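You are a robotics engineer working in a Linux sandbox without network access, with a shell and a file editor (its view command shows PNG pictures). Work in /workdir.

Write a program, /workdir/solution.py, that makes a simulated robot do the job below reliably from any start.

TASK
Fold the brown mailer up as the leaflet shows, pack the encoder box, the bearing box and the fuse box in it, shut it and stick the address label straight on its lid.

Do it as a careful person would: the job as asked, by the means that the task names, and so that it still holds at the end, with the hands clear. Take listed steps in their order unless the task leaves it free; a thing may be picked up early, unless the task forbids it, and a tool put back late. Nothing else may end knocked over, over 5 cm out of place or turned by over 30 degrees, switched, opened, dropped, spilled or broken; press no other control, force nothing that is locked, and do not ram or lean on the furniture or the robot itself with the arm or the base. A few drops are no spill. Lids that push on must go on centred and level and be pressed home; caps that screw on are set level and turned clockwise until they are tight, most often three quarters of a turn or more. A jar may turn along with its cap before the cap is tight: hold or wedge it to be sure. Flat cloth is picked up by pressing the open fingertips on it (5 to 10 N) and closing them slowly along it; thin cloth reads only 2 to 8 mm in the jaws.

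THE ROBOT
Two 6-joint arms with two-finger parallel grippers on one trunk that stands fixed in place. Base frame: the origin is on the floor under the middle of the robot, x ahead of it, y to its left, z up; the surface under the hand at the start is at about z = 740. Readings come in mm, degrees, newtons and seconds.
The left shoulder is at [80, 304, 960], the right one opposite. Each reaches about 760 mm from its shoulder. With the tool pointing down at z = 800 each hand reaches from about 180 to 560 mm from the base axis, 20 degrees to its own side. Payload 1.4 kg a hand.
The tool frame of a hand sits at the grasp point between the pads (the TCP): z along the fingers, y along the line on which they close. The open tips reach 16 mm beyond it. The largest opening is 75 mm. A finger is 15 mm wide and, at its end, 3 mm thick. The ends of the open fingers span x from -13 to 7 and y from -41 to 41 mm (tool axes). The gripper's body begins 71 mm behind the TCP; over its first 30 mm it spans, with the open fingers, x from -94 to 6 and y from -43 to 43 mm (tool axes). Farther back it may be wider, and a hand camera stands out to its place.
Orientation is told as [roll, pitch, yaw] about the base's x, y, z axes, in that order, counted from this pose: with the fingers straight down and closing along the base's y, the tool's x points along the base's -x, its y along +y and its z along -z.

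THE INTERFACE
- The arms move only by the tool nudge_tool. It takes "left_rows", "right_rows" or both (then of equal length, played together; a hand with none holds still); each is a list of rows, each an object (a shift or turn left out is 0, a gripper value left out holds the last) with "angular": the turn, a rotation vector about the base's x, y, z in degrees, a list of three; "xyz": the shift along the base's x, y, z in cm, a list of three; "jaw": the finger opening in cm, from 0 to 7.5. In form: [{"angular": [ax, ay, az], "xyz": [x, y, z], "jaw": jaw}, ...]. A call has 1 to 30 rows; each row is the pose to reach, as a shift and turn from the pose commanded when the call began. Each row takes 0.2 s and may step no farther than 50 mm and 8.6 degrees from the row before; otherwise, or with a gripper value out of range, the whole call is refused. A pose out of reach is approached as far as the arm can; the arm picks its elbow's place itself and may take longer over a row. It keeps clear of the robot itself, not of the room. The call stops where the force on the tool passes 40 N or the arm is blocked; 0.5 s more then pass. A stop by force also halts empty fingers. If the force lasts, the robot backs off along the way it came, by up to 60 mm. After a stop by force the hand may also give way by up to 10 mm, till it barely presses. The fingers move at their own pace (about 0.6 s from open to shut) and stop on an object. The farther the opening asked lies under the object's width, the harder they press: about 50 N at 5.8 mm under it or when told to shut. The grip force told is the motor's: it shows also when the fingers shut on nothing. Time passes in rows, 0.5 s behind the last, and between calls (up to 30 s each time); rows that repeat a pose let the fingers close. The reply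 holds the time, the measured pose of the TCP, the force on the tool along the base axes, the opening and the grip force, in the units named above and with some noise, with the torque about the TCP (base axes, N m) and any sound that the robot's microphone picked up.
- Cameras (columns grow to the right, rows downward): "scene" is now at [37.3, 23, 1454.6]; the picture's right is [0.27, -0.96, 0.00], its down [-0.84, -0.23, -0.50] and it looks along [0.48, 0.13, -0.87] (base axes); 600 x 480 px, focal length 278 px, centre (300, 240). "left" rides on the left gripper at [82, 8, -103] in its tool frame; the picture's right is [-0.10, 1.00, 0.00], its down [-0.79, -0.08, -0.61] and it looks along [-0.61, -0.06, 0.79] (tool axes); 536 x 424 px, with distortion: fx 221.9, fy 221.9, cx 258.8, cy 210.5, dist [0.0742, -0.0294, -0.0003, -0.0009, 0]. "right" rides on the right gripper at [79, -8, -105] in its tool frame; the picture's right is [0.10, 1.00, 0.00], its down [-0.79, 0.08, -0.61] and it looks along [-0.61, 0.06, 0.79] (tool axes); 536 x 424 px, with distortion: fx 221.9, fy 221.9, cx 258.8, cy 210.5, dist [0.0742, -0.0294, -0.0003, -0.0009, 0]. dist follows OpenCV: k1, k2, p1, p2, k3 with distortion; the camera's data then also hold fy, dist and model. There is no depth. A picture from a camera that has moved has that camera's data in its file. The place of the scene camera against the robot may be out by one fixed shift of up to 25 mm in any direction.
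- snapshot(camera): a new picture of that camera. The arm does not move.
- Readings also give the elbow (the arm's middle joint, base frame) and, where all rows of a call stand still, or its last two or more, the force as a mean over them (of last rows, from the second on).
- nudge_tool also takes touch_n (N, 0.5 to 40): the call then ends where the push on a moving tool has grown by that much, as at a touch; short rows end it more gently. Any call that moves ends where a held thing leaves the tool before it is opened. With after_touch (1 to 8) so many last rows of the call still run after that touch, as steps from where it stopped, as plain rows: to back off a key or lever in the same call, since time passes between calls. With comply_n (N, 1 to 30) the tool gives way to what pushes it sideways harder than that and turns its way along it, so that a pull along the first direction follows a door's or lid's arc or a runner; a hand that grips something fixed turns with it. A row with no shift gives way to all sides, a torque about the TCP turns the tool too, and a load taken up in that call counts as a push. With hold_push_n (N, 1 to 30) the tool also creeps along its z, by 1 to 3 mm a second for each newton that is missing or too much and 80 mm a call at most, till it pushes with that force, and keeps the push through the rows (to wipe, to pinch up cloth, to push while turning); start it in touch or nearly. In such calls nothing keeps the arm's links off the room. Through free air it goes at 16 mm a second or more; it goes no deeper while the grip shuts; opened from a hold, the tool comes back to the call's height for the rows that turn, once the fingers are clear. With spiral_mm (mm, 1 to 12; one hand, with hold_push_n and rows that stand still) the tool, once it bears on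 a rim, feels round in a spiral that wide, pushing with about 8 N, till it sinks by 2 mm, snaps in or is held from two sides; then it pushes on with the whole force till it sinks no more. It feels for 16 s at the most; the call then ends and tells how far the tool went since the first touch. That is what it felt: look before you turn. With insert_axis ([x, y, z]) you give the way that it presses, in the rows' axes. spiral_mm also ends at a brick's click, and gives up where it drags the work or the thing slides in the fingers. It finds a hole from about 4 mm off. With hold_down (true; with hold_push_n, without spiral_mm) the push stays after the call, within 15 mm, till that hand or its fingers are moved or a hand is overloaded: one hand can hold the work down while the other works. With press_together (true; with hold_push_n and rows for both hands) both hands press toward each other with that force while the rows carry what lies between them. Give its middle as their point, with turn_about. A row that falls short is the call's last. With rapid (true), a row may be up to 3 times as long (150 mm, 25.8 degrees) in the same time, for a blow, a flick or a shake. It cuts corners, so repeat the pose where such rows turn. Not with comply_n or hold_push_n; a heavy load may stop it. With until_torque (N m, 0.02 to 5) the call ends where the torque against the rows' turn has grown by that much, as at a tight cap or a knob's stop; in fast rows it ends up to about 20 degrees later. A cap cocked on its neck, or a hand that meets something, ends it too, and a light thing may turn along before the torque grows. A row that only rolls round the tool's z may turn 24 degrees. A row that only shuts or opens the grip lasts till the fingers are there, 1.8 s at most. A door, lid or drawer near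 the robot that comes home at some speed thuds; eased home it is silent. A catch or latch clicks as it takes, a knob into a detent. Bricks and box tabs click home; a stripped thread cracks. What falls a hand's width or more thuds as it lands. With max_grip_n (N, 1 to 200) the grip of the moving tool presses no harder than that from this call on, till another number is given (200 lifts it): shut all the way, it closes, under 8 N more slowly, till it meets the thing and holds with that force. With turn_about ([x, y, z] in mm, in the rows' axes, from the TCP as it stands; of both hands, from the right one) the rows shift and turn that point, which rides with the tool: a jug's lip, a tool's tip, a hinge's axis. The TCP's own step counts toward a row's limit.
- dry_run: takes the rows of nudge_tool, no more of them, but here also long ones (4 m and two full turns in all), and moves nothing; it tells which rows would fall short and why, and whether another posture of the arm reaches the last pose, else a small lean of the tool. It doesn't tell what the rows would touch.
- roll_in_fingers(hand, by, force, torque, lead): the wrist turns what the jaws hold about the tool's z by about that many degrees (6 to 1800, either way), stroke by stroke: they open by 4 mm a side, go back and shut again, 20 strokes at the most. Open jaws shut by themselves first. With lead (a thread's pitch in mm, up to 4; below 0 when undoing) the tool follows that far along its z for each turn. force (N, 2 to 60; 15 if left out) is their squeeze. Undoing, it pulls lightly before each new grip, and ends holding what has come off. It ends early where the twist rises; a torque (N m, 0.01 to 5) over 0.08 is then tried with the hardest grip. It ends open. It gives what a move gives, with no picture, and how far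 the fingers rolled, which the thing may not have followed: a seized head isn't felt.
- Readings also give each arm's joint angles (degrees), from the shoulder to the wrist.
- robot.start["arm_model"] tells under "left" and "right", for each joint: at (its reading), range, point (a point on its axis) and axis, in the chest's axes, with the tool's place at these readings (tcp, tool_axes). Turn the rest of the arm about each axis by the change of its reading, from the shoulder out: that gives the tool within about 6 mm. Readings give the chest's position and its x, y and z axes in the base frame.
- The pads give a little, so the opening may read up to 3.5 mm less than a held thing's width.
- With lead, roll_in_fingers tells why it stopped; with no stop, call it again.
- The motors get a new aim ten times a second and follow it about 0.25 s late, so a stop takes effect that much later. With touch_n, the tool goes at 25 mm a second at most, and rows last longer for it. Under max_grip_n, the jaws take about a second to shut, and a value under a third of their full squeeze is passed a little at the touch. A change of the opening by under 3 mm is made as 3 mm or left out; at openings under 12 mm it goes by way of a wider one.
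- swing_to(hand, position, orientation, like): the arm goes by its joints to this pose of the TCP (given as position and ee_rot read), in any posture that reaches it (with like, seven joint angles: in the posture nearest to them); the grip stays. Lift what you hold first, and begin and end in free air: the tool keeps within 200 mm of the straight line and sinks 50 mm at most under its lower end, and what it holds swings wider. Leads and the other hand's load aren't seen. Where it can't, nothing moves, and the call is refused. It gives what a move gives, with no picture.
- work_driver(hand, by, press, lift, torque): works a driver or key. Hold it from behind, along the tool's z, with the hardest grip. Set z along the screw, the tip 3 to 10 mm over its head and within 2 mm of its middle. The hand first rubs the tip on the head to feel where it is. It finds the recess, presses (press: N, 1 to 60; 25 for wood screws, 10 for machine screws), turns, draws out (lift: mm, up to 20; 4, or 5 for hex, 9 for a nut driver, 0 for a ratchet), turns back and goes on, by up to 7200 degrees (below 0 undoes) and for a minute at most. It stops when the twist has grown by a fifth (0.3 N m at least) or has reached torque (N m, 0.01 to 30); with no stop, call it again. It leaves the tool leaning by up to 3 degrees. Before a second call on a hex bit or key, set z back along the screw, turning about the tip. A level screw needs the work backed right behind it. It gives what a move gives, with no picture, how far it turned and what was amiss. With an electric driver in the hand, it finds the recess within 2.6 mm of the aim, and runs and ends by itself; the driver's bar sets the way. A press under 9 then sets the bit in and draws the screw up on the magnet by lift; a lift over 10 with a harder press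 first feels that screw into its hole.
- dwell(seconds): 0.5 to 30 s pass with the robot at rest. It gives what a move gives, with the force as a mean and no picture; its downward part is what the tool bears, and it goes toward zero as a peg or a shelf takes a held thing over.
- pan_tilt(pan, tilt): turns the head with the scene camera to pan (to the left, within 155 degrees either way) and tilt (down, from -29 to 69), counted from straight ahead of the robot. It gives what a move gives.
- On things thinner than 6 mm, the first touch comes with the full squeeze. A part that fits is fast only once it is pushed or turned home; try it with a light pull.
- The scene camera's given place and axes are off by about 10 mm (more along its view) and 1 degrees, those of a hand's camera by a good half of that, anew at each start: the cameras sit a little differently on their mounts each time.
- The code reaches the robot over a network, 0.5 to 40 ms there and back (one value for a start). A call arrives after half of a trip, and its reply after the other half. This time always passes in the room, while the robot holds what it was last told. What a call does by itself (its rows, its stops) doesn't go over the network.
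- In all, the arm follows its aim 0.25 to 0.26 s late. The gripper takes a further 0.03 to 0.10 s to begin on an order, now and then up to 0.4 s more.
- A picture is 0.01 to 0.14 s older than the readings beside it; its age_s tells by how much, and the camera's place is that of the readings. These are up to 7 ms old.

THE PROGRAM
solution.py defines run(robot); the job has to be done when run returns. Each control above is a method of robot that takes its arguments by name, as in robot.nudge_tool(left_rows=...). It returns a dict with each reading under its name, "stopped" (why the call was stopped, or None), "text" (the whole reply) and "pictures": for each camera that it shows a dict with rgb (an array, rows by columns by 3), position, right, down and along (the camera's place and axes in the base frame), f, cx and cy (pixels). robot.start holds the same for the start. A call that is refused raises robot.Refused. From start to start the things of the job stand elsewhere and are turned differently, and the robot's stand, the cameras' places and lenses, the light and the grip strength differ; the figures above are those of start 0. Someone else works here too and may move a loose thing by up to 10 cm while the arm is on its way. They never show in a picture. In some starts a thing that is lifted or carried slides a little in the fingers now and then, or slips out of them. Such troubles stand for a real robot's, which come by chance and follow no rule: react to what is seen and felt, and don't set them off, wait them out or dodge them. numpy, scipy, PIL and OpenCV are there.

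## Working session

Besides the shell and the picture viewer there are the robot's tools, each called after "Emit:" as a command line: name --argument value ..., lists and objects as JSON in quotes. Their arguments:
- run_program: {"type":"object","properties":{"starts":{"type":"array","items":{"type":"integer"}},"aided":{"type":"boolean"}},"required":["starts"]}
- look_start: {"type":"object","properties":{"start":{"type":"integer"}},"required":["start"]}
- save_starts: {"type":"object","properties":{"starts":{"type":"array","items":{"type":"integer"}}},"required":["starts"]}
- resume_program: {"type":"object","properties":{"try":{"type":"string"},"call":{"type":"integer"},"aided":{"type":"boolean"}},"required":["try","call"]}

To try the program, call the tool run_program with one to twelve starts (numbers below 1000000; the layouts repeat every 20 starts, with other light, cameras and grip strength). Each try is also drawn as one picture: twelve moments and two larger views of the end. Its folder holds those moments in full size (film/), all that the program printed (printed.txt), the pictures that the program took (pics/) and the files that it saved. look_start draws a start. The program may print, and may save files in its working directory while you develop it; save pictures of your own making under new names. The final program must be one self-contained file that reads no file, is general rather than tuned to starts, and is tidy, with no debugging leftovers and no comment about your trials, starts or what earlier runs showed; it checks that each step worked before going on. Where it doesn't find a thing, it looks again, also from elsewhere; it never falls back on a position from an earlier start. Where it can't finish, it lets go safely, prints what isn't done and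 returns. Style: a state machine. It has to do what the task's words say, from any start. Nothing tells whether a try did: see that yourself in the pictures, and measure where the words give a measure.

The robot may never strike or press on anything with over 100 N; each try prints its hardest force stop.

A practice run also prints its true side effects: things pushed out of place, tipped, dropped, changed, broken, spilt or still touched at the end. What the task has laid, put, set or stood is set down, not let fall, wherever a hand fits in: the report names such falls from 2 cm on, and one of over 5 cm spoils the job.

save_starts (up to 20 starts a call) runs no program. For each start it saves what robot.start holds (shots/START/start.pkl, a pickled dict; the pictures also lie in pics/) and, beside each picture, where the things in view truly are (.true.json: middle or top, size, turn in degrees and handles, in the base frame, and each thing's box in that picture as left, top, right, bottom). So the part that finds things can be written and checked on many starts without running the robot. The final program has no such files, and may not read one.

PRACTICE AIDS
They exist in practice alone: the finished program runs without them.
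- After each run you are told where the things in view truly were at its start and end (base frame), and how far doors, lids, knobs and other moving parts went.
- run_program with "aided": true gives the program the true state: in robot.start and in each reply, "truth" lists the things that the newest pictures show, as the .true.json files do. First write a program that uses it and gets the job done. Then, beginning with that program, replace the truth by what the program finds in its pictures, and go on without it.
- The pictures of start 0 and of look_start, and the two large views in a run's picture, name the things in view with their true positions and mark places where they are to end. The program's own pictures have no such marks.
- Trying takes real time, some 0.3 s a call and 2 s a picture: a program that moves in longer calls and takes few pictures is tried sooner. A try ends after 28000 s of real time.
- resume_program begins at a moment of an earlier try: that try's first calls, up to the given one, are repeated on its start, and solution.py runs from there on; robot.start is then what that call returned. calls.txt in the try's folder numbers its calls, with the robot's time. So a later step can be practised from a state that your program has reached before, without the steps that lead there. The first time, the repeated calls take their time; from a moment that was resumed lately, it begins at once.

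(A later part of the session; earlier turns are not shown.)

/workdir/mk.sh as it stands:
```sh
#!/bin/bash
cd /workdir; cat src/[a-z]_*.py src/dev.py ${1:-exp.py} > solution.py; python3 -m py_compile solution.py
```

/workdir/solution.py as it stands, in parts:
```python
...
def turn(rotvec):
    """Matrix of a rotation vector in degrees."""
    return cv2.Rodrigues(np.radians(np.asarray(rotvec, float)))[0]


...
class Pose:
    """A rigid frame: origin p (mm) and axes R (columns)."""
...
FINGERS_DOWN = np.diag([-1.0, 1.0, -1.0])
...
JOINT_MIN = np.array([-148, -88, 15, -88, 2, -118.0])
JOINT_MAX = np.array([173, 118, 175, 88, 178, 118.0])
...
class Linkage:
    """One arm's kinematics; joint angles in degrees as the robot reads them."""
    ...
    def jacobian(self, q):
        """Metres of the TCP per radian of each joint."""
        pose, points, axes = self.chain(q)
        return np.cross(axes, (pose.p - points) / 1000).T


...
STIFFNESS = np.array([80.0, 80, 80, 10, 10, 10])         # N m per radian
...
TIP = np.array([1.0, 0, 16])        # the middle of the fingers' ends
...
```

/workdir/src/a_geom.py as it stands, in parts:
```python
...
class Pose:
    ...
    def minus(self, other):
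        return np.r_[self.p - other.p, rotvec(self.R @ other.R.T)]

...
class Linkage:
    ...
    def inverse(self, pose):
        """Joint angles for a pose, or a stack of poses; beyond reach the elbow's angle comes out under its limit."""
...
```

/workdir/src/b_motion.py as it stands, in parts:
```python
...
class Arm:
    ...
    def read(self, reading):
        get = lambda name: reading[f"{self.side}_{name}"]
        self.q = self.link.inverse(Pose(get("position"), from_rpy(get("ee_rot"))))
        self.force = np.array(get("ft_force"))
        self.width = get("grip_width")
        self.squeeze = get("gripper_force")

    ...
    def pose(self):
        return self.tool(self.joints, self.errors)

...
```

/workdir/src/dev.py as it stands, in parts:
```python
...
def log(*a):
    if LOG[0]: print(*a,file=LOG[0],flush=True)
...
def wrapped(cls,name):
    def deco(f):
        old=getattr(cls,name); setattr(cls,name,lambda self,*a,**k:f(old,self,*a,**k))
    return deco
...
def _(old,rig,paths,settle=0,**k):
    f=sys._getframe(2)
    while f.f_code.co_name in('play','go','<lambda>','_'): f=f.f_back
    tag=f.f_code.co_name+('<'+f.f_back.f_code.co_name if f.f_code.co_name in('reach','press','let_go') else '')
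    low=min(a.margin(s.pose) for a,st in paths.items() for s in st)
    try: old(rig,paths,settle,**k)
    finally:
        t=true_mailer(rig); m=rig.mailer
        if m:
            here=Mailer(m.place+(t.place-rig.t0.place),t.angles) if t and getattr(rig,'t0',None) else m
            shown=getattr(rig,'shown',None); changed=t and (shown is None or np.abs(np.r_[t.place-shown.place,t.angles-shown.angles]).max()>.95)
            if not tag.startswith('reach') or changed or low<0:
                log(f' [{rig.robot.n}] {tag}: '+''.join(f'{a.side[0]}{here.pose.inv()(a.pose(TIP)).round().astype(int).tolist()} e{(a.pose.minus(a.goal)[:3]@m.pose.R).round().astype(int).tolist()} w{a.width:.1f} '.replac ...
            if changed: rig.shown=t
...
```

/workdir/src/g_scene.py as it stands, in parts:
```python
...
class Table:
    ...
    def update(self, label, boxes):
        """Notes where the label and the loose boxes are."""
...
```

Emit:
resume_program --try "149_start6" --call 40 --aided true

```text
start 6: the program crashed; ended at 75 s after 9 calls; force stops 0; side effects: fuse box is still touched; picture: runs/150_start6/film.png
truly, at the start (base frame, mm): brown mailer middle [438.0, -82.0, 741.0], turned 167.0 degrees; encoder box middle [616.0, 113.0, 748.0], turned -177.0 degrees; brown mailer inside top [437.0, -86.0, 743.0], turned 167.0 degrees; bearing box middle [374.0, 143.0, 748.0], turned -168.0 degrees; fuse box middle [271.0, 299.0, 748.0], turned 92.0 degrees; address label middle [411.0, -498.0, 815.0], turned -108.0 degrees; brown mailer right front ear middle [354.0, 21.0, 741.0], turned to -0.0 degrees (shut 90.0, open 0.0); brown mailer right back ear middle [317.0, -138.0, 741.0], turned to 0.0 degrees (shut 90.0, open 0.0);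 brown mailer right lid wing middle [301.0, -218.0, 741.0], turned to 0.0 degrees (shut 90.0, open 0.0); brown mailer right outer wall middle [316.0, -54.0, 741.0], turned to -0.0 degrees (shut 90.0, open 0.0); brown mailer right wall top middle [278.0, -45.0, 741.0], turned to -0.0 degrees (shut 90.0, open 0.0); brown mailer right inner wall middle [240.0, -36.0, 741.0], turned to -0.0 degrees (shut 90.0, open 0.0); brown mailer front wall middle [457.0, -2.0, 741.0], turned to -0.0 degrees (shut 90.0, open 0.0); brown mailer back wall middle [419.0, -163.0, 741.0], turned to -0.0 degrees (shut 90.0, open 0.0); brown mailer lid middle [401.0, -243.0, 741.0], turned to -0.0 degrees (shut 90.0, open 0.0); brown mailer tuck flap middle [384.0, -318.0, 741.0], turned to -0.0 degrees (shut 90.0, open 0.0)
truly, at the end (base frame, mm): brown mailer middle [438.0, -82.0, 741.0], turned 167.0 degrees; encoder box middle [616.0, 113.0, 748.0], turned -177.0 degrees; brown mailer inside top [437.0, -86.0, 743.0], turned 167.0 degrees; bearing box middle [374.0, 143.0, 748.0], turned -168.0 degrees; fuse box middle [268.0, 299.0, 761.0], turned 92.0 degrees; address label middle [411.0, -498.0, 815.0], turned -108.0 degrees; label feeder middle [456.0, -512.0, 777.0], turned -108.0 degrees; brown mailer right front ear middle [354.0, 21.0, 741.0], turned to -0.0 degrees (shut 90.0, open 0.0); brown mailer tuck flap middle [384.0, -318.0, 741.0], turned to -0.0 degrees (shut 90.0, open 0.0); brown mailer right inner wall middle [240.0, -36.0, 741.0], turned to -0.0 degrees (shut 90.0, open 0.0); brown mailer right wall top middle [278.0, -45.0, 741.0], turned to -0.0 degrees (shut 90.0, open 0.0); brown mailer front wall middle [457.0, -2.0, 741.0], turned to -0.0 degrees (shut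 90.0, open 0.0); brown mailer right outer wall middle [316.0, -54.0, 741.0], turned to -0.0 degrees (shut 90.0, open 0.0); brown mailer right lid wing middle [301.0, -218.0, 741.0], turned to 0.0 degrees (shut 90.0, open 0.0); brown mailer lid middle [401.0, -243.0, 741.0], turned to -0.0 degrees (shut 90.0, open 0.0); brown mailer left lid wing middle [502.0, -264.0, 741.0], turned to 0.0 degrees (shut 90.0, open 0.0)
truly, parts that move: brown mailer right front ear turns from 90 (shut) to 0 (open) degrees: -0 at the start, -0 to -0 on the way, -0 at the end; brown mailer right back ear turns from 90 (shut) to 0 (open) degrees: 0 at the start, 0 to 0 on the way, 0 at the end; brown mailer right lid wing turns from 90 (shut) to 0 (open) degrees: 0 at the start, 0 to 0 on the way, 0 at the end; brown mailer right outer wall turns from 90 (shut) to 0 (open) degrees: -0 at the start, -0 to -0 on the way, -0 at the end; brown mailer right wall top turns from 90 (shut) to 0 (open) degrees: -0 at the start, -0 to -0 on the way, -0 at the end; brown mailer right inner wall turns from 90 (shut) to 0 (open) degrees: -0 at the start, -0 to -0 on the way, -0 at the end; brown mailer front wall turns from 90 (shut) to 0 (open) degrees: -0 at the start, -0 to -0 on the way, -0 at the end; brown mailer back wall turns from 90 (shut) to 0 (open) degrees: -0 at the start, -0 to -0 on the way, -0 at the end
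55.0 [269.7, 299.8, 761.9] [-2.7, -9.7, 92.8] ([286.0, 299.0, 761.0], 90.0, 90)
48.1 [269.3, 299.1, 761.5] [-2.8, -9.8, 92.6] ([284.0, 299.0, 761.0], 92.0, 90)
48.1 [269.2, 299.1, 761.5] [-2.8, -9.8, 92.6] ([284.0, 299.0, 761.0], 92.0, 90)
Traceback (most recent call last):
  File "solution.py", line 2528, in run
    o=robot.nudge_tool(left_rows=[{'jaw':0}]*4,max_grip_n=15); o=robot.snapshot(camera='left'); t=truth(o).get('fuse box'); print(o['left_grip_width'],t and (t['centre'],t['yaw'],t['tilt']))
                                                                                                                                  ~^^^^^^^^^^^^^^^^^^^
KeyError: 'left_grip_width'
```

```bash
cd /workdir && python3 vt.py . 0 999 3 0.7
```

```text
5
```

View /workdir/v/a.png

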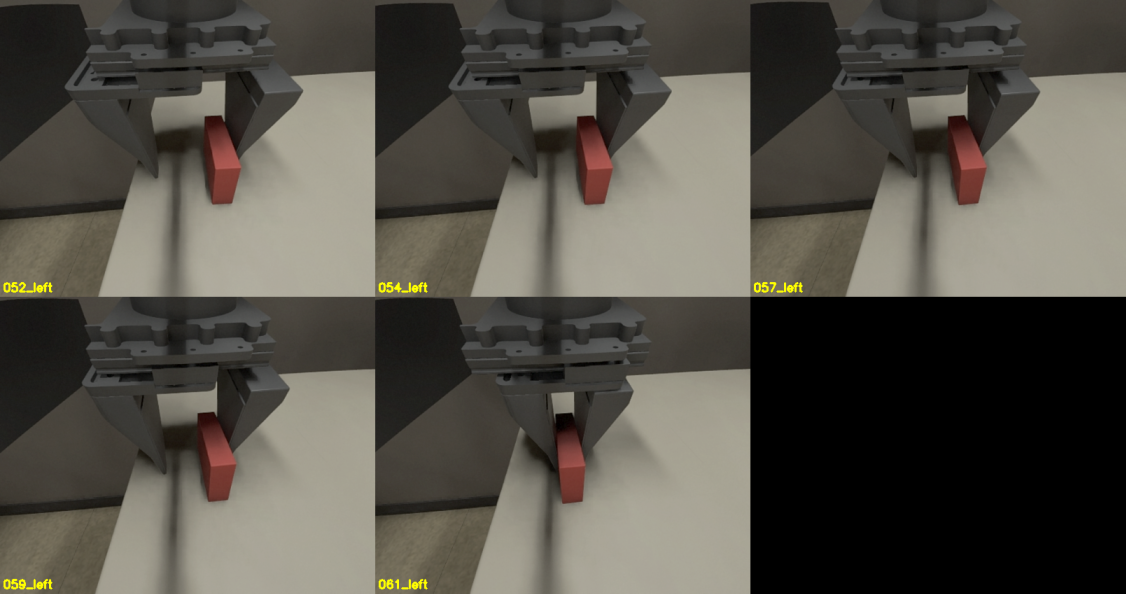

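```bash
cd /workdir && for s in 3 5; do echo "--- $s"; sed -n '/== centre/,$p' runs/149_start$s/log.txt | cut -c1-200; done; echo; sed -n '/== fold4/,$p' runs/149_start2/log.txt | cut -c1-200;  sed -n '/== centre/,/== fold0/p' runs/148_start7/log.txt | grep slide | cut -c1-200
```

```text
--- 3
== centre  call 66 t=107 real=160 M[342. -99. -97.] 
   WAY cost 611 best goal 17@[365.  60.   0.] ('Drag', 'left', array([0., 0., 0.])) [380.  45.   0.]
 [69] slide: l[-107,172,5] e[-1,4,6] w0.0 r[111,62,2] e[-2,-2,4] w0.0 M[346. -98. -96.]  |l f-:Lw1 f+:Lw1 |r f-:Rbe-0 f+:Rbe-0
 [70] slide: l[-118,161,4] e[1,9,6] w0.0 r[102,69,3] e[-1,5,4] w0.0 M[367. -16. -42.]  |l f-:Lw2 f+:Lw1 |r f-:Rbe-1 f+:Rbe-1
 [71] slide: l[-107,166,74] e[2,11,9] w0.0 r[107,80,75] e[-5,10,12] w0.0  |l  |r 
 [76] SEE 3v 802/906 d[ 1.7  1.3 -0.1] 
   WAY cost 437 best goal 17@[365.  60.   0.] ('Drag', 'left', array([0., 0., 0.])) [380.  45.   0.]
 [79] slide: l[-10,191,5] e[2,3,6] w0.0 r[108,-93,3] e[0,-1,5] w0.0 M[370. -16. -42.]  |l f-:Lid1 f+:Lid1 |r f-:Rfe0 f+:Rfe-0
   STOP 80 stopped in row 3 (right hand): the force on the tool passed its limit at 40 N (the readings are from after the stop); the commanded pose is now the measured one
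 [80] slide: l[5,189,10] e[0,0,0] w0.0 r[112,-93,3] e[0,0,0] w0.0 M[369.  -4. -35.]  |l  |r f-:Rfe-0 f+:Rfe-0
!! TROUBLE centre a move was cut short (stopped in row 3 (right hand): the force on the tool passed its limit at 40 N (the readings are from after the stop); the commanded pose is now the measured one
END centre 0 0 t=138 M[369.  -4. -35.] 
--- 5
== centre  call 66 t=108 real=153 M[372. -97. -54.] 
   WAY cost 523 best goal 11@[380.  60.   0.] ('Drag', 'left', array([0., 0., 0.])) [380.  45.   0.]
 [69] slide: l[-7,244,4] e[4,-2,6] w0.0 r[109,-74,3] e[1,-1,5] w0.0 M[376. -96. -54.]  |l f-:T1 f+:T-0 |r f-:Rfe-1 f+:Rfe0
   STOP 70 stopped in row 3 (right hand): the force on the tool passed its limit at 40 N (the readings are from after the stop); the commanded pose is now the measured one
 [70] slide: l[13,245,9] e[0,0,0] w0.0 r[109,-76,3] e[0,0,0] w0.0 M[378. -81. -47.]  |l  |r f-:Rfe0 f+:Rfe0
!! TROUBLE centre a move was cut short (stopped in row 3 (right hand): the force on the tool passed its limit at 40 N (the readings are from after the stop); the commanded pose is now the measured one
END centre 0 0 t=118 M[378. -81. -47.] 

== fold4 turn the left ears in call 190 t=327 real=453 M[412.  41.  -6.] F=54 B=61 Lid=1 T=17
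   WAY cost 560 best goal 60@[410.  45. -90.] ('FrontPinch', 'left', array([-29. , -46.5,  47.5])) [410.  45. -90.]
 [192] reach<enter: l[-23,-80,84] e[7,-11,-6] w59.5 LOW-1  |l 
 [193] enter: l[-30,-71,28] e[0,-2,-1] w59.5  |l 
 [194] take: l[-31,-51,35] e[0,1,-1] w2.1 M[413.  40.  -6.] F=79 B=55 Lid=0 |l f-:F-3@[-17,-3,-20] f+:F2
 [195] take: l[-33,-47,34] e[-1,1,3] w2.1 M[413.  43.  -5.] F=89 |l f-:F-1@[6,0,-21] f+:F-1@[-44,0,-20]
 [196] slide: l[-32,-48,34] e[4,-2,3] w2.1 M[417.  45. -88.]  |l f-:F-0@[7,0,-21] f+:F-1@[-44,0,-20]
 [197] leave: l[-32,-89,23] e[0,0,-1] w69.9 M[433.  46. -90.] F=54 B=55 |l 
 [198] rise: l[-32,-89,95] e[0,0,1] w69.9  |l 
 [203] SEE 3v 833/918 d[-2.6 -2.9 -0.5] F=54/54
 [206] SEE 2v 440/494 d[-1.8 -3.2 -0.2] 
 [208] press<hold: r[70,-33,0] e[1,0,3] w0.0  |r f-:floor-0 f+:floor1
 [210] fold_ear: l[-117,-100,24] e[0,-1,-1] w0.0  |l 
 [211] fold_ear: l[-91,-55,44] e[-10,-4,-2] w0.0 M[437.  44. -92.] F=83 Lfe=20 |l f-:F0 f-:Lfe-4@[1,-9,-10] f+:F0 f+:Lfe0
 [212] fold_ear: l[-161,-62,64] e[-1,4,1] w0.0 M[437.  44. -93.] F=54 Lfe=7 |l 
 [214] fold_ear: l[-122,88,25] e[2,0,0] w0.0  |l f+:Lbe1@[8,10,0]
 [215] fold_ear: l[-83,42,46] e[0,2,0] w0.0 M[435.  45. -91.] B=54 Lbe=103 |l f-:Lbe-1 f+:Lbe0
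 [216] fold_ear: l[-165,50,62] e[-2,1,-1] w0.0 M[435.  45. -91.] Lbe=51 |l 
 [218] enter: l[-210,-29,14] e[1,1,1] w74.0  |l 
 [219] crack: l[-202,-27,1] e[-3,2,0] w74.4  |l f+:Li-2
 [220] crack: l[-203,-28,-2] e[-1,1,0] w74.0  |l f-:Lo-0 f-:Lt-0 f-:Li1 f+:Li-1
 [221] crack: l[-203,-28,0] e[-2,1,-1] w72.2 M[435.  45. -91.] Li=2 |l f-:Lo1 f-:Lt-0 f-:Li-0 f+:Li-2
 [222] crack: l[-200,-29,16] e[-1,1,-1] w69.2 M[435.  45. -91.] Li=28 |l f-:Lt0 f-:Li0 f-:Lbe2@[-78,-62,-64] f+:Li-2
 [223] crack: l[-201,-28,17] e[-3,1,1] w67.9 M[435.  45. -91.] Lt=4 Li=26 Lbe=53 |l f-:Lt-1 f-:Li-1 f-:Lbe1@[-78,-61,-65] f+:Li-2
 [224] crack: l[-212,-28,57] e[-2,2,2] w72.8 M[435.  45. -91.] Lt=-1 Li=8 |l 
 [225] let_go<holding_for_side: r[67,-30,33] e[-3,4,2] w0.0 M[435.  45. -91.] B=51 |r 
 [226] reach<watch: r[126,-37,245] e[1,1,2] w0.0 M[435.  45. -91.] Lbe=51 |r 
 [230] SEE 3v 850/933 d[-2.1 -2.7 -0.4] Li=8/8 Lfe=10/7 Lbe=52/51
!! TROUBLE fold4 failed to turn the left ears in
END fold 4 0 t=409 M[435.  45. -91.] F=54 B=51 T=17 Li=8 Lfe=7 Lbe=51
 [59] slide: l[-108,170,5] e[-2,1,7] w0.0 r[153,22,2] e[2,-2,4] w0.0 M[ 387.  -92. -104.]  |l f-:Lw1 f+:Lw1 |r f-:Ro-0 f-:Rt2 f+:Ro-1
 [60] slide: l[-125,145,2] e[0,9,3] w0.0 r[143,37,3] e[-4,4,4] w0.0 M[394.   2. -52.]  |l f-:Lw1 f+:Lw1 |r f-:Ro-1 f+:Ro-0
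 [61] slide: l[-114,153,73] e[-1,13,11] w0.0 r[146,47,74] e[-6,8,11] w0.0  |l  |r 
 [69] slide: l[-10,231,5] e[1,3,7] w0.0 r[110,-94,2] e[0,-2,4] w0.0 M[396.   3. -52.]  |l f-:T1 f+:T1 |r f-:Rfe-1 f+:Rfe-0
 [70] slide: l[-19,229,4] e[3,10,6] w0.0 r[121,-79,2] e[-2,4,4] w0.0 M[378.  66.  -5.]  |l f-:T1 f+:T0 |r f-:Rfe-0 f+:Rfe-0
 [71] slide: l[-3,231,75] e[9,12,10] w0.0 r[129,-74,76] e[2,9,13] w0.0  |l  |r 
```

```bash
cd /workdir; sed -n 1,60p src/d_mailer.py; grep -l 'Lfe=' runs/*/printed.txt runs/*/log.txt 2>/dev/null | head -30 | tr '\n' ' '
```

```text
# ---------------------------------------------------------------- the mailer
# Its frame lies in the middle of its floor's upper face: x along its length, y toward the lid.
# Panels are drawn where they lie in the flat blank; -1 names its left side and +1 its right.

TABLE, CARD = 740.0, 3.0
HALF_DEPTH, HALF_LENGTH, WALL = 46.5, 88.2, 73.0
EAR_HINGE, WING_HINGE, INNER_HINGE, INNER_END = 85.0, 77.0, 168.1, 239.5
LID_HINGE, TUCK_HINGE = 119.4, 209.1
EAR = [(85, 49.7), (123, 49.7), (126.7, 53.5), (126.7, 102), (101.5, 116.5), (85, 117.7)]
WING = [(77, 122), (90, 124), (105, 130), (120, 140), (133, 153), (140.7, 161), (140.7, 180.5), (77, 202.5)]


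class Panel:
    def __init__(self, name, parent, hinge, out, outline):
        self.name, self.parent = name, parent
        self.hinge = np.array([*hinge, -CARD / 2])
        self.out = np.array(out, float)
        self.outline = np.array(outline, float)
        if cv2.contourArea(self.outline.astype(np.float32), True) < 0:
            self.outline = self.outline[::-1]


def across(half):
    """An outline that is the same left and right."""
    return half + [(-x, y) for x, y in half[::-1]]


def side_panels(s):
    strip = lambda half: [(s * x, y) for x, y in half] + [(s * x, -y) for x, y in half[::-1]]
    return [
        Panel(("outer", s), "floor", (s * HALF_LENGTH, 0), s * X, strip([(88.2, 48), (161.5, 48)])),
        Panel(("top", s), ("outer", s), (s * 161.2, 0), s * X, strip([(161.2, 44), (168.1, 43.7)])),
        Panel(("inner", s), ("top", s), (s * INNER_HINGE, 0), s * X,
              strip([(168.1, 43.6), (239.4, 41.1), (239.4, 9), (243, 7)])),
        Panel(("ear", s, -1), ("wall", -1), (s * EAR_HINGE, 0), s * X, [(s * x, -y) for x, y in EAR]),
        Panel(("ear", s, 1), ("wall", 1), (s * EAR_HINGE, 0), s * X, [(s * x, y) for x, y in EAR]),
        Panel(("wing", s), "lid", (s * WING_HINGE, 0), s * X, [(s * x, y) for x, y in WING])]


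PANELS = [
    Panel("floor", None, (0, 0), X, across([(88.2, -46.5), (88.2, 46.5)])),
    Panel(("wall", -1), "floor", (0, -HALF_DEPTH), -Y, across([(85, -46.5), (85, -119), (11, -119), (8, -111), (1, -108)])),
    Panel(("wall", 1), "floor", (0, HALF_DEPTH), Y, across([(85, 46.5), (85, 119.4)])),
    Panel("lid", ("wall", 1), (0, LID_HINGE), Y, across([(77.4, 119.4), (77.4, 209.6)])),
    Panel("tuck", "lid", (0, TUCK_HINGE), Y, across([(72, 209.1), (71, 257), (69, 264), (64, 271), (57, 275)])),
] + side_panels(-1) + side_panels(1)
FRONT, BACK = ("wall", -1), ("wall", 1)
INDEX = {panel.name: i for i, panel in enumerate(PANELS)}


def rim_samples(spacing=4.0, phase=0.5):
    """Points on the panels' borders, the outward direction at each and the panel it belongs to."""
    points, outward, owner = [], [], []
    for i, panel in enumerate(PANELS):
        for a, b in zip(panel.outline, np.roll(panel.outline, -1, 0)):
            n = int(np.linalg.norm(b - a) / spacing) + (phase == 0)
            for k in range(n):
                points.append([*(a + (b - a) * (k + phase) / n), -CARD / 2])
runs/017_start4/printed.txt runs/018_start4/printed.txt runs/019_start4/printed.txt runs/021_start4/printed.txt runs/029_start4/printed.txt runs/030_start4/printed.txt runs/031_start4/printed.txt runs/032_start4/printed.txt runs/033_start4/printed.txt runs/034_start4/printed.txt runs/035_start4/printed.txt runs/036_start4/printed.txt runs/037_start4/printed.txt runs/038_start4/printed.txt runs/039_start4/printed.txt runs/040_start4/printed.txt runs/041_start4/printed.txt runs/042_start4/printed.txt runs/043_start4/printed.txt runs/044_start4/printed.txt runs/045_start4/printed.txt runs/046_start4/printed.txt runs/047_start4/printed.txt runs/049_start4/printed.txt runs/053_start4/printed.txt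 runs/069_start4/printed.txt runs/070_start4/printed.txt runs/071_start4/printed.txt runs/072_start4/printed.txt runs/073_start4/printed.txt 
```

```bash
cd /workdir && for f in $(ls runs/1[0-4]*/printed.txt runs/1[0-4]*/log.txt 2>/dev/null); do grep -H -i 'fold_ear' $f | cut -c6-230; done | grep 'fe=' | tail -16; sed -n '/^def ear_path/,/^def curl_side/p' old/src_146/f_work.py | diff - <(sed -n '/^def ear_path/,/^def curl_side/p' src/f_work.py)
```

```text
100_start4/printed.txt:[114] fold_ear: l[-79.6 -48.3  45.8] e[ 0.  -2.5 -2.7] w0 M[413.  89. -91.] F=46 Lfe=108
100_start4/printed.txt:[115] fold_ear: l[-157.7  -56.2   64.6] e[-0.6  2.1 -0.3] w0 M[413.  89. -91.] Lfe=54
101_start4/printed.txt:[114] fold_ear: l[-113.4  -48.4   36.3] e[-0.6 -0.9 -1.4] w0 M[413.  89. -91.] F=75 Lfe=26 |l f-:Lfe-4@[4,-7,-6] |r 
101_start4/printed.txt:[115] fold_ear: l[-109.4  -40.8   38.8] e[-1.4 -3.9 -1.2] w0 M[413.  88. -91.] F=74 Lfe=42 |l f-:Lfe-2@[6,-8,-4] f+:Lfe1@[10,-2,16] |r 
101_start4/printed.txt:[116] fold_ear: l[-98.3 -33.   40.8] e[-1.3 -4.1 -0.8] w0 M[413.  88. -91.] F=73 Lfe=74 |l f-:Lfe-0@[8,-4,14] |r 
101_start4/printed.txt:[117] fold_ear: l[-82.5 -29.3  40.6] e[-0.8 -1.5 -1.4] w0 M[414.  88. -91.] F=50 Lfe=102 |l f-:Lfe-0@[8,-2,17] f+:Lfe0@[8,-2,17] |r 
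101_start4/printed.txt:[118] fold_ear: l[-158.5  -52.3   64.3] e[-0.4  4.   0. ] w0 M[414.  88. -91.] Lfe=51 |l  |r 
103_start4/printed.txt:[180] fold_ear: l[120.  -64.3  43.5] e[-1.4 -2.4 -1.4] w0 M[379.  51.  92.] t16 Rfe=2 |l  |r 
104_start4/printed.txt:[180] fold_ear: l[ 81.2 -37.8  42.6] e[ 1.5 -0.2 -2.2] w0 M[405.  92.  93.] Rfe=101 |l f-:Rfe-1@[6,-1,16] f+:Rfe-0@[6,-1,16] |r 
104_start4/printed.txt:[181] fold_ear: l[161.5 -64.9  62.8] e[ 2.1 -1.   0.6] w0 M[406.  92.  92.] Rfe=50 |l  |r 
105_start4/printed.txt:[180] fold_ear: l[ 83.4 -61.6  44.5] e[ 3.6 -4.4 -1. ] w0 M[404.  91.  93.] F=46 Rfe=105 |l f-:Rfe-1@[6,-3,16] f+:Rfe0@[7,4,17] |r 
105_start4/printed.txt:[181] fold_ear: l[163.5 -67.9  64. ] e[ 2.4 -2.1  2.9] w0 M[404.  91.  92.] Rfe=52 |l  |r 
149_start2/log.txt: [211] fold_ear: l[-91,-55,44] e[-10,-4,-2] w0.0 M[437.  44. -92.] F=83 Lfe=20 |l f-:F0 f-:Lfe-4@[1,-9,-10] f+:F0 f+:Lfe0
149_start2/log.txt: [212] fold_ear: l[-161,-62,64] e[-1,4,1] w0.0 M[437.  44. -93.] F=54 Lfe=7 |l 
```

```bash
cd /workdir && python3 - <<'EOF'
import re
s=open('src/dev.py').read()
s=s.replace("w{a.width:.1f} '.replace","w{a.width:.1f} '.replace").replace("""w{a.width:.1f} '.replace(', ',',') for a in paths)""","""w{a.width:.1f} {"F"+str(a.force.round().astype(int).tolist())+" " if np.linalg.norm(a.force)>14 else ""}'.replace(', ',',') for a in paths)""")
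open('src/dev.py','w').write(s)
EOF
cat > exp.py <<'EOF'
@wrapped(Rig,'play')
def _(old,rig,paths,settle=0,**k):
    if sys._getframe(2).f_code.co_name=='slide' and len(paths)==2 and all(s.push[2]<0 for st in paths.values() for s in st):
        for a,st in paths.items(): log(a.side,'lean',st[0].pose.R[:,2],'q',a.q,'from',st[0].pose.p,'to',st[-1].pose.p,len(st),'F',a.force)
        for i in range(0,min(len(st),10),2):
            old(rig,{a:st[i:i+2] for a,st in paths.items()},0)
            for a in paths: log('      ',a.side,a.force,a.pose.minus(a.goal),a.link.inverse(a.command)-a.q)
        raise SystemExit
    return old(rig,paths,settle,**k)
DEV.update(abort=True)
EOF
./mk.sh
```

```text
(no output)
```

Emit:
resume_program --try "149_start5" --call 66 --aided true

```text
start 5: the program ran to its end; ended at 118 s after 4 calls; force stops 1, the hardest at 40 N; side effects: parcel right front ear is still touched; picture: runs/151_start5/film.png
truly, at the start (base frame, mm): brown mailer middle [372.0, -97.0, 741.0], turned -54.0 degrees; encoder box middle [285.0, 295.0, 748.0], turned -30.0 degrees; brown mailer inside top [375.0, -94.0, 743.0], turned -54.0 degrees; bearing box middle [401.0, 200.0, 748.0], turned -115.0 degrees; fuse box middle [505.0, 299.0, 748.0], turned 177.0 degrees; address label middle [378.0, -456.0, 815.0], turned -86.0 degrees; brown mailer right front ear middle [367.0, -230.0, 741.0], turned to -0.0 degrees (shut 90.0, open 0.0); brown mailer front wall middle [305.0, -145.0, 741.0], turned to -0.0 degrees (shut 90.0, open 0.0); brown mailer right outer wall middle [445.0, -198.0, 741.0], turned to -0.0 degrees (shut 90.0, open 0.0); brown mailer right wall top middle [468.0, -231.0, 741.0], turned to -0.0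 degrees (shut 90.0, open 0.0); brown mailer left lid wing middle [444.0, 82.0, 741.0], turned to 0.0 degrees (shut 90.0, open 0.0); brown mailer right back ear middle [499.0, -135.0, 741.0], turned to 0.0 degrees (shut 90.0, open 0.0); brown mailer left back ear middle [377.0, 36.0, 741.0], turned to 0.0 degrees (shut 90.0, open 0.0); brown mailer left inner wall middle [254.0, 69.0, 741.0], turned to -0.0 degrees (shut 90.0, open 0.0); brown mailer back wall middle [440.0, -48.0, 741.0], turned to -0.0 degrees (shut 90.0, open 0.0); brown mailer right inner wall middle [490.0, -262.0, 741.0], turned to -0.0 degrees (shut 90.0, open 0.0)
truly, at the end (base frame, mm): brown mailer middle [379.0, -87.0, 741.0], turned -49.0 degrees; encoder box middle [399.0, 508.0, 748.0], turned 32.0 degrees; brown mailer inside top [382.0, -84.0, 743.0], turned -49.0 degrees; bearing box middle [503.0, 521.0, 748.0], turned -153.0 degrees; fuse box middle [292.0, 491.0, 748.0], turned -140.0 degrees; address label middle [378.0, -456.0, 815.0], turned -86.0 degrees; brown mailer right front ear middle [386.0, -220.0, 741.0], turned to 0.0 degrees (shut 90.0, open 0.0); brown mailer tuck flap middle [562.0, 71.0, 742.0], turned to 0.0 degrees (shut 90.0, open 0.0); brown mailer lid middle [503.0, 21.0, 742.0], turned to -0.0 degrees (shut 90.0, open 0.0); brown mailer right outer wall middle [460.0, -181.0, 742.0], turned to 0.0 degrees (shut 90.0, open 0.0); brown mailer front wall middle [316.0, -141.0, 741.0], turned to -0.0 degrees (shut 90.0, open 0.0); brown mailer right wall top middle [486.0, -212.0, 742.0], turned to -0.0 degrees (shut 90.0, open 0.0); brown mailer right lid wing middle [570.0, -59.0, 742.0], turned to 0.0 degrees (shut 90.0, open 0.0); brown mailer right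 inner wall middle [512.0, -241.0, 742.0], turned to 0.0 degrees (shut 90.0, open 0.0); brown mailer left lid wing middle [435.0, 98.0, 742.0], turned to 0.1 degrees (shut 90.0, open 0.0); brown mailer back wall middle [442.0, -32.0, 742.0], turned to 0.0 degrees (shut 90.0, open 0.0)
truly, parts that move: brown mailer right front ear turns from 90 (shut) to 0 (open) degrees: -0 at the start, -0.1 to -0 on the way, 0 at the end; brown mailer front wall turns from 90 (shut) to 0 (open) degrees: -0 at the start, -0 to -0 on the way, -0 at the end; brown mailer right outer wall turns from 90 (shut) to 0 (open) degrees: -0 at the start, -0 to -0 on the way, 0 at the end; brown mailer right wall top turns from 90 (shut) to 0 (open) degrees: -0 at the start, -0 to -0 on the way, -0 at the end; brown mailer left lid wing turns from 90 (shut) to 0 (open) degrees: 0 at the start, 0 to 0.1 on the way, 0.1 at the end; brown mailer right back ear turns from 90 (shut) to 0 (open) degrees: 0 at the start, 0 to 0 on the way, 0 at the end; brown mailer left back ear turns from 90 (shut) to 0 (open) degrees: 0 at the start, 0 to 0 on the way, 0 at the end; brown mailer left inner wall turns from 90 (shut) to 0 (open) degrees: -0 at the start, -0 to -0 on the way, -0 at the end
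restored /workdir/runs/149_start5/ck_66_centre.pkl 0.3
TROUBLE centre a move was cut short (stopped in row 2 (right hand): the force on the tool passed its limit at 40 N (the readings are from after the stop); the commanded pose is now the measured one)
END centre 0 0 t=118 M[379. -87. -49.]
```

```bash
cd /workdir && cat $(ls -d runs/* | tail -1)/log.txt | cut -c1-220
```

```text
== centre  call 66 t=108 real=0 M[372. -97. -54.] 
   WAY cost 523 best goal 11@[380.  60.   0.] ('Drag', 'left', array([0., 0., 0.])) [380.  45.   0.]
 [69] slide: l[-8,245,4] e[4,-1,6] w0.0 r[110,-75,3] e[1,-2,5] w0.0 F[-3,-2,16] M[376. -96. -54.]  |l f-:T1 f+:T1 |r f-:Rfe-0 f+:Rfe-0
left lean [ 0.6 -0.1 -0.8] q [24.9 56.5 77.3 12.7 94.5 26. ] from [555.8  81.  754.6] to [361.9 297.4 754.6] 18 F [ 1.  -0.2  6.7]
right lean [ 0.6  0.1 -0.8] q [  9.2  19.6 149.8 -24.5  87.2  13.5] from [ 383.1 -218.7  754.6] to [481.9 -27.4 754.6] 18 F [-2.9 -1.8 15.8]
   STOP 70 stopped in row 2 (right hand): the force on the tool passed its limit at 40 N (the readings are from after the stop); the commanded pose is now the measured one
 [70] slide: l[7,245,10] e[0,0,0] w0.0 r[106,-75,3] e[0,0,0] w0.0 M[379. -87. -49.]  |l  |r f-:Rfe-0 f+:Rfe-0
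!! TROUBLE centre a move was cut short (stopped in row 2 (right hand): the force on the tool passed its limit at 40 N (the readings are from after the stop); the commanded pose is now the measured one)
END centre 0 0 t=118 M[379. -87. -49.] 
```

```bash
cd /workdir && sed -n '/^class Linkage/,$p' src/a_geom.py
```

```text
class Linkage:
    """One arm's kinematics; joint angles in degrees as the robot reads them."""

    def __init__(self, side):
        self.sign = 1 if side == "right" else -1
        self.root = np.array([60.0, -300.0 * self.sign, 960.0])

    def chain(self, q):
        """The tool's pose, and a point and the axis of each joint."""
        s = self.sign
        R1 = turn(Z * s * q[0])
        R2 = R1 @ turn(Y * q[1])
        R3 = R2 @ turn(Y * (q[2] - 90))
        R4 = R3 @ turn(Y * q[3])
        R5 = R4 @ turn(Z * s * (90 - q[4]))
        R = R5 @ turn(X * s * q[5]) @ TOOL_AT_ZERO
        shoulder = self.root + 20 * R1[:, 0]
        elbow = shoulder + UPPER_ARM * R2[:, 2]
        bend = elbow + R3 @ FOREARM
        wrist = bend + WRIST * R4[:, 0]
        points = np.array([self.root, shoulder, elbow, bend, wrist, wrist])
        axes = np.array([s * Z, R1[:, 1], R1[:, 1], R1[:, 1], -s * R4[:, 2], s * R5[:, 0]])
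        return Pose(wrist + R @ WRIST_TO_TCP, R), points, axes

    def forward(self, q):
        return self.chain(q)[0]

    def spine(self, q):
        """Points along the arm from the shoulder to the end of the wrist's motor."""
        _, points, axes = self.chain(q)
        return np.vstack([points[1:5], points[4] - 45 * self.sign * axes[4]])

    def inverse(self, pose):
        """Joint angles for a pose, or a stack of poses; beyond reach the elbow's angle comes out under its limit."""
        x, y, up = np.moveaxis(pose.p - pose.R @ WRIST_TO_TCP - self.root, -1, 0)
        azimuth = np.degrees(np.arctan2(y, x))
        along, across = pose.R[..., 2], pose.R[..., 0]
        ahead = lambda v: v[..., 0] * cosd(azimuth) + v[..., 1] * sind(azimuth)
        aside = lambda v: v[..., 1] * cosd(azimuth) - v[..., 0] * sind(azimuth)
        swing = np.degrees(np.arcsin(np.clip(aside(along), -1, 1)))
        pitch = wrap(np.degrees(np.arctan2(-along[..., 2], ahead(along))) - 90) + 90
        out = np.hypot(x, y) - 20 - WRIST * cosd(pitch)
        up = up + WRIST * sind(pitch)
        fore = np.linalg.norm(FOREARM)
        c = (out ** 2 + up ** 2 - UPPER_ARM ** 2 - fore ** 2) / (2 * UPPER_ARM * fore)
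        bend = np.arccos(np.clip(c, -1, 1))
        q2 = np.degrees(np.arctan2(out, up) - np.arctan2(fore * np.sin(bend), UPPER_ARM + fore * np.cos(bend)))
        q3 = np.degrees(bend + np.arctan2(FOREARM[2], FOREARM[0]))
        forward = ahead(across) * cosd(pitch) - across[..., 2] * sind(pitch)
        upward = ahead(across) * sind(pitch) + across[..., 2] * cosd(pitch)
        roll = np.degrees(np.arctan2(aside(across) * cosd(swing) - forward * sind(swing), -upward))
        s = self.sign
        return np.stack([s * azimuth, q2, q3 - 100 * np.maximum(c - 1, 0), pitch - q2 - q3 + 90, 90 - s * swing, s * roll], -1)

    def jacobian(self, q):
        """Metres of the TCP per radian of each joint."""
        pose, points, axes = self.chain(q)
        return np.cross(axes, (pose.p - points) / 1000).T


@functools.cache
def hand_parts(width):
    """The hand as convex clouds of points in its tool's axes: two fingers, body, wrist and camera."""
    block = lambda xs, ys, zs: np.array([(x, y, z) for x in xs for y in ys for z in zs], float)
    finger = np.vstack([block((-9, 7), (0, 3), (16,)), block((-32, 7), (0, 6), (-14,)), block((-75, 7), (0, 25), (-53, -70))])
    return [(finger + Y * width / 2) * [1, s, 1] for s in (-1, 1)] + [
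        block((-94, -44, 8), (-44, 0, 44), (-60, -101)), block((-80, -8), (-36, 36), (-101, -200)),
        block((60, 110), (-30, 30), (-90, -135))]


@functools.cache
def hand_faces(width):
    """The planes that bound each of the hand's parts."""
    return [np.unique(ConvexHull(part).equations.round(3), axis=0) for part in hand_parts(width)]


def hand_gap(pose, width, points):
    """How far each point lies from the hand, at the least."""
    local = (points - pose.p) @ pose.R
    return np.min([(local @ faces[:, :3].T + faces[:, 3]).max(1) for faces in hand_faces(round(width))], 0)


def segment_gap(a, b, points):
    along = np.clip((points - a) @ (b - a) / ((b - a) @ (b - a)), 0, 1)
    return np.linalg.norm(points - a - along[:, None] * (b - a), axis=1)


def hand_cloud(width):
    """Points all over the hand."""
    parts = hand_parts(width)
    return np.vstack([((part[:, None] + part) / 2)[np.triu_indices(len(part))] for part in parts])


BULK = np.vstack(hand_parts(60)[2:])
BULK_LEVEL = np.where(np.arange(len(BULK)) >= len(BULK) - len(hand_parts(60)[-1]), 855, 900)


def trunk_gap(bulk):
    """How far a hand, given by its BULK points along the last axis but one, keeps off the robot's shelf and shoulders."""
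    x, y, z = np.moveaxis(bulk, -1, 0)
    return np.min([np.maximum(x - 165, z - BULK_LEVEL), x - 70, np.hypot(x - 60, np.abs(y) - 300) - 85], 0).min(-1)
```

```bash
cd /workdir && cat > t18.py <<'EOF'
from solution import *
L=Linkage('right')
np.set_printoptions(precision=2)
for r in (250,330,420,520):
  out=[]
  for back in (-20,-10,0,10,22,34):
    R=turn(-Y*back)@FINGERS_DOWN; pose=Pose(np.array([60+r,-300,743])-R@TIP,R); q=L.inverse(pose); J=L.jacobian(q); C=1000*J@np.diag(1/STIFFNESS)@J.T
    out.append(f'{back}: zz{C[2,2]:.1f} zx{C[2,0]:.1f} ratio{C[2,0]/C[2,2]:.2f} m{np.minimum(q-JOINT_MIN,JOINT_MAX-q).min():.0f}')
  print(r,' | '.join(out))
EOF
python3 t18.py
```

```text
250 -20: zz2.3 zx-1.7 ratio-0.77 m38 | -10: zz1.5 zx-0.9 ratio-0.62 m50 | 0: zz1.0 zx0.1 ratio0.14 m46 | 10: zz0.9 zx1.3 ratio1.48 m35 | 22: zz1.2 zx2.7 ratio2.20 m22 | 34: zz2.0 zx3.8 ratio1.92 m9
330 -20: zz2.9 zx-1.4 ratio-0.49 m23 | -10: zz2.1 zx-0.6 ratio-0.28 m38 | 0: zz1.7 zx0.5 ratio0.28 m53 | 10: zz1.6 zx1.7 ratio1.06 m56 | 22: zz1.9 zx3.0 ratio1.61 m41 | 34: zz2.6 zx4.1 ratio1.56 m28
420 -20: zz3.3 zx-0.6 ratio-0.17 m-12 | -10: zz3.1 zx-0.3 ratio-0.11 m17 | 0: zz2.6 zx0.8 ratio0.29 m38 | 10: zz2.5 zx2.0 ratio0.78 m55 | 22: zz2.9 zx3.4 ratio1.17 m66 | 34: zz3.7 zx4.5 ratio1.23 m51
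520 -20: zz8.1 zx0.8 ratio0.10 m-99 | -10: zz7.0 zx2.5 ratio0.35 m-62 | 0: zz5.0 zx2.5 ratio0.49 m-25 | 10: zz3.9 zx2.1 ratio0.54 m26 | 22: zz4.3 zx3.6 ratio0.85 m59 | 34: zz5.1 zx4.8 ratio0.95 m70
```

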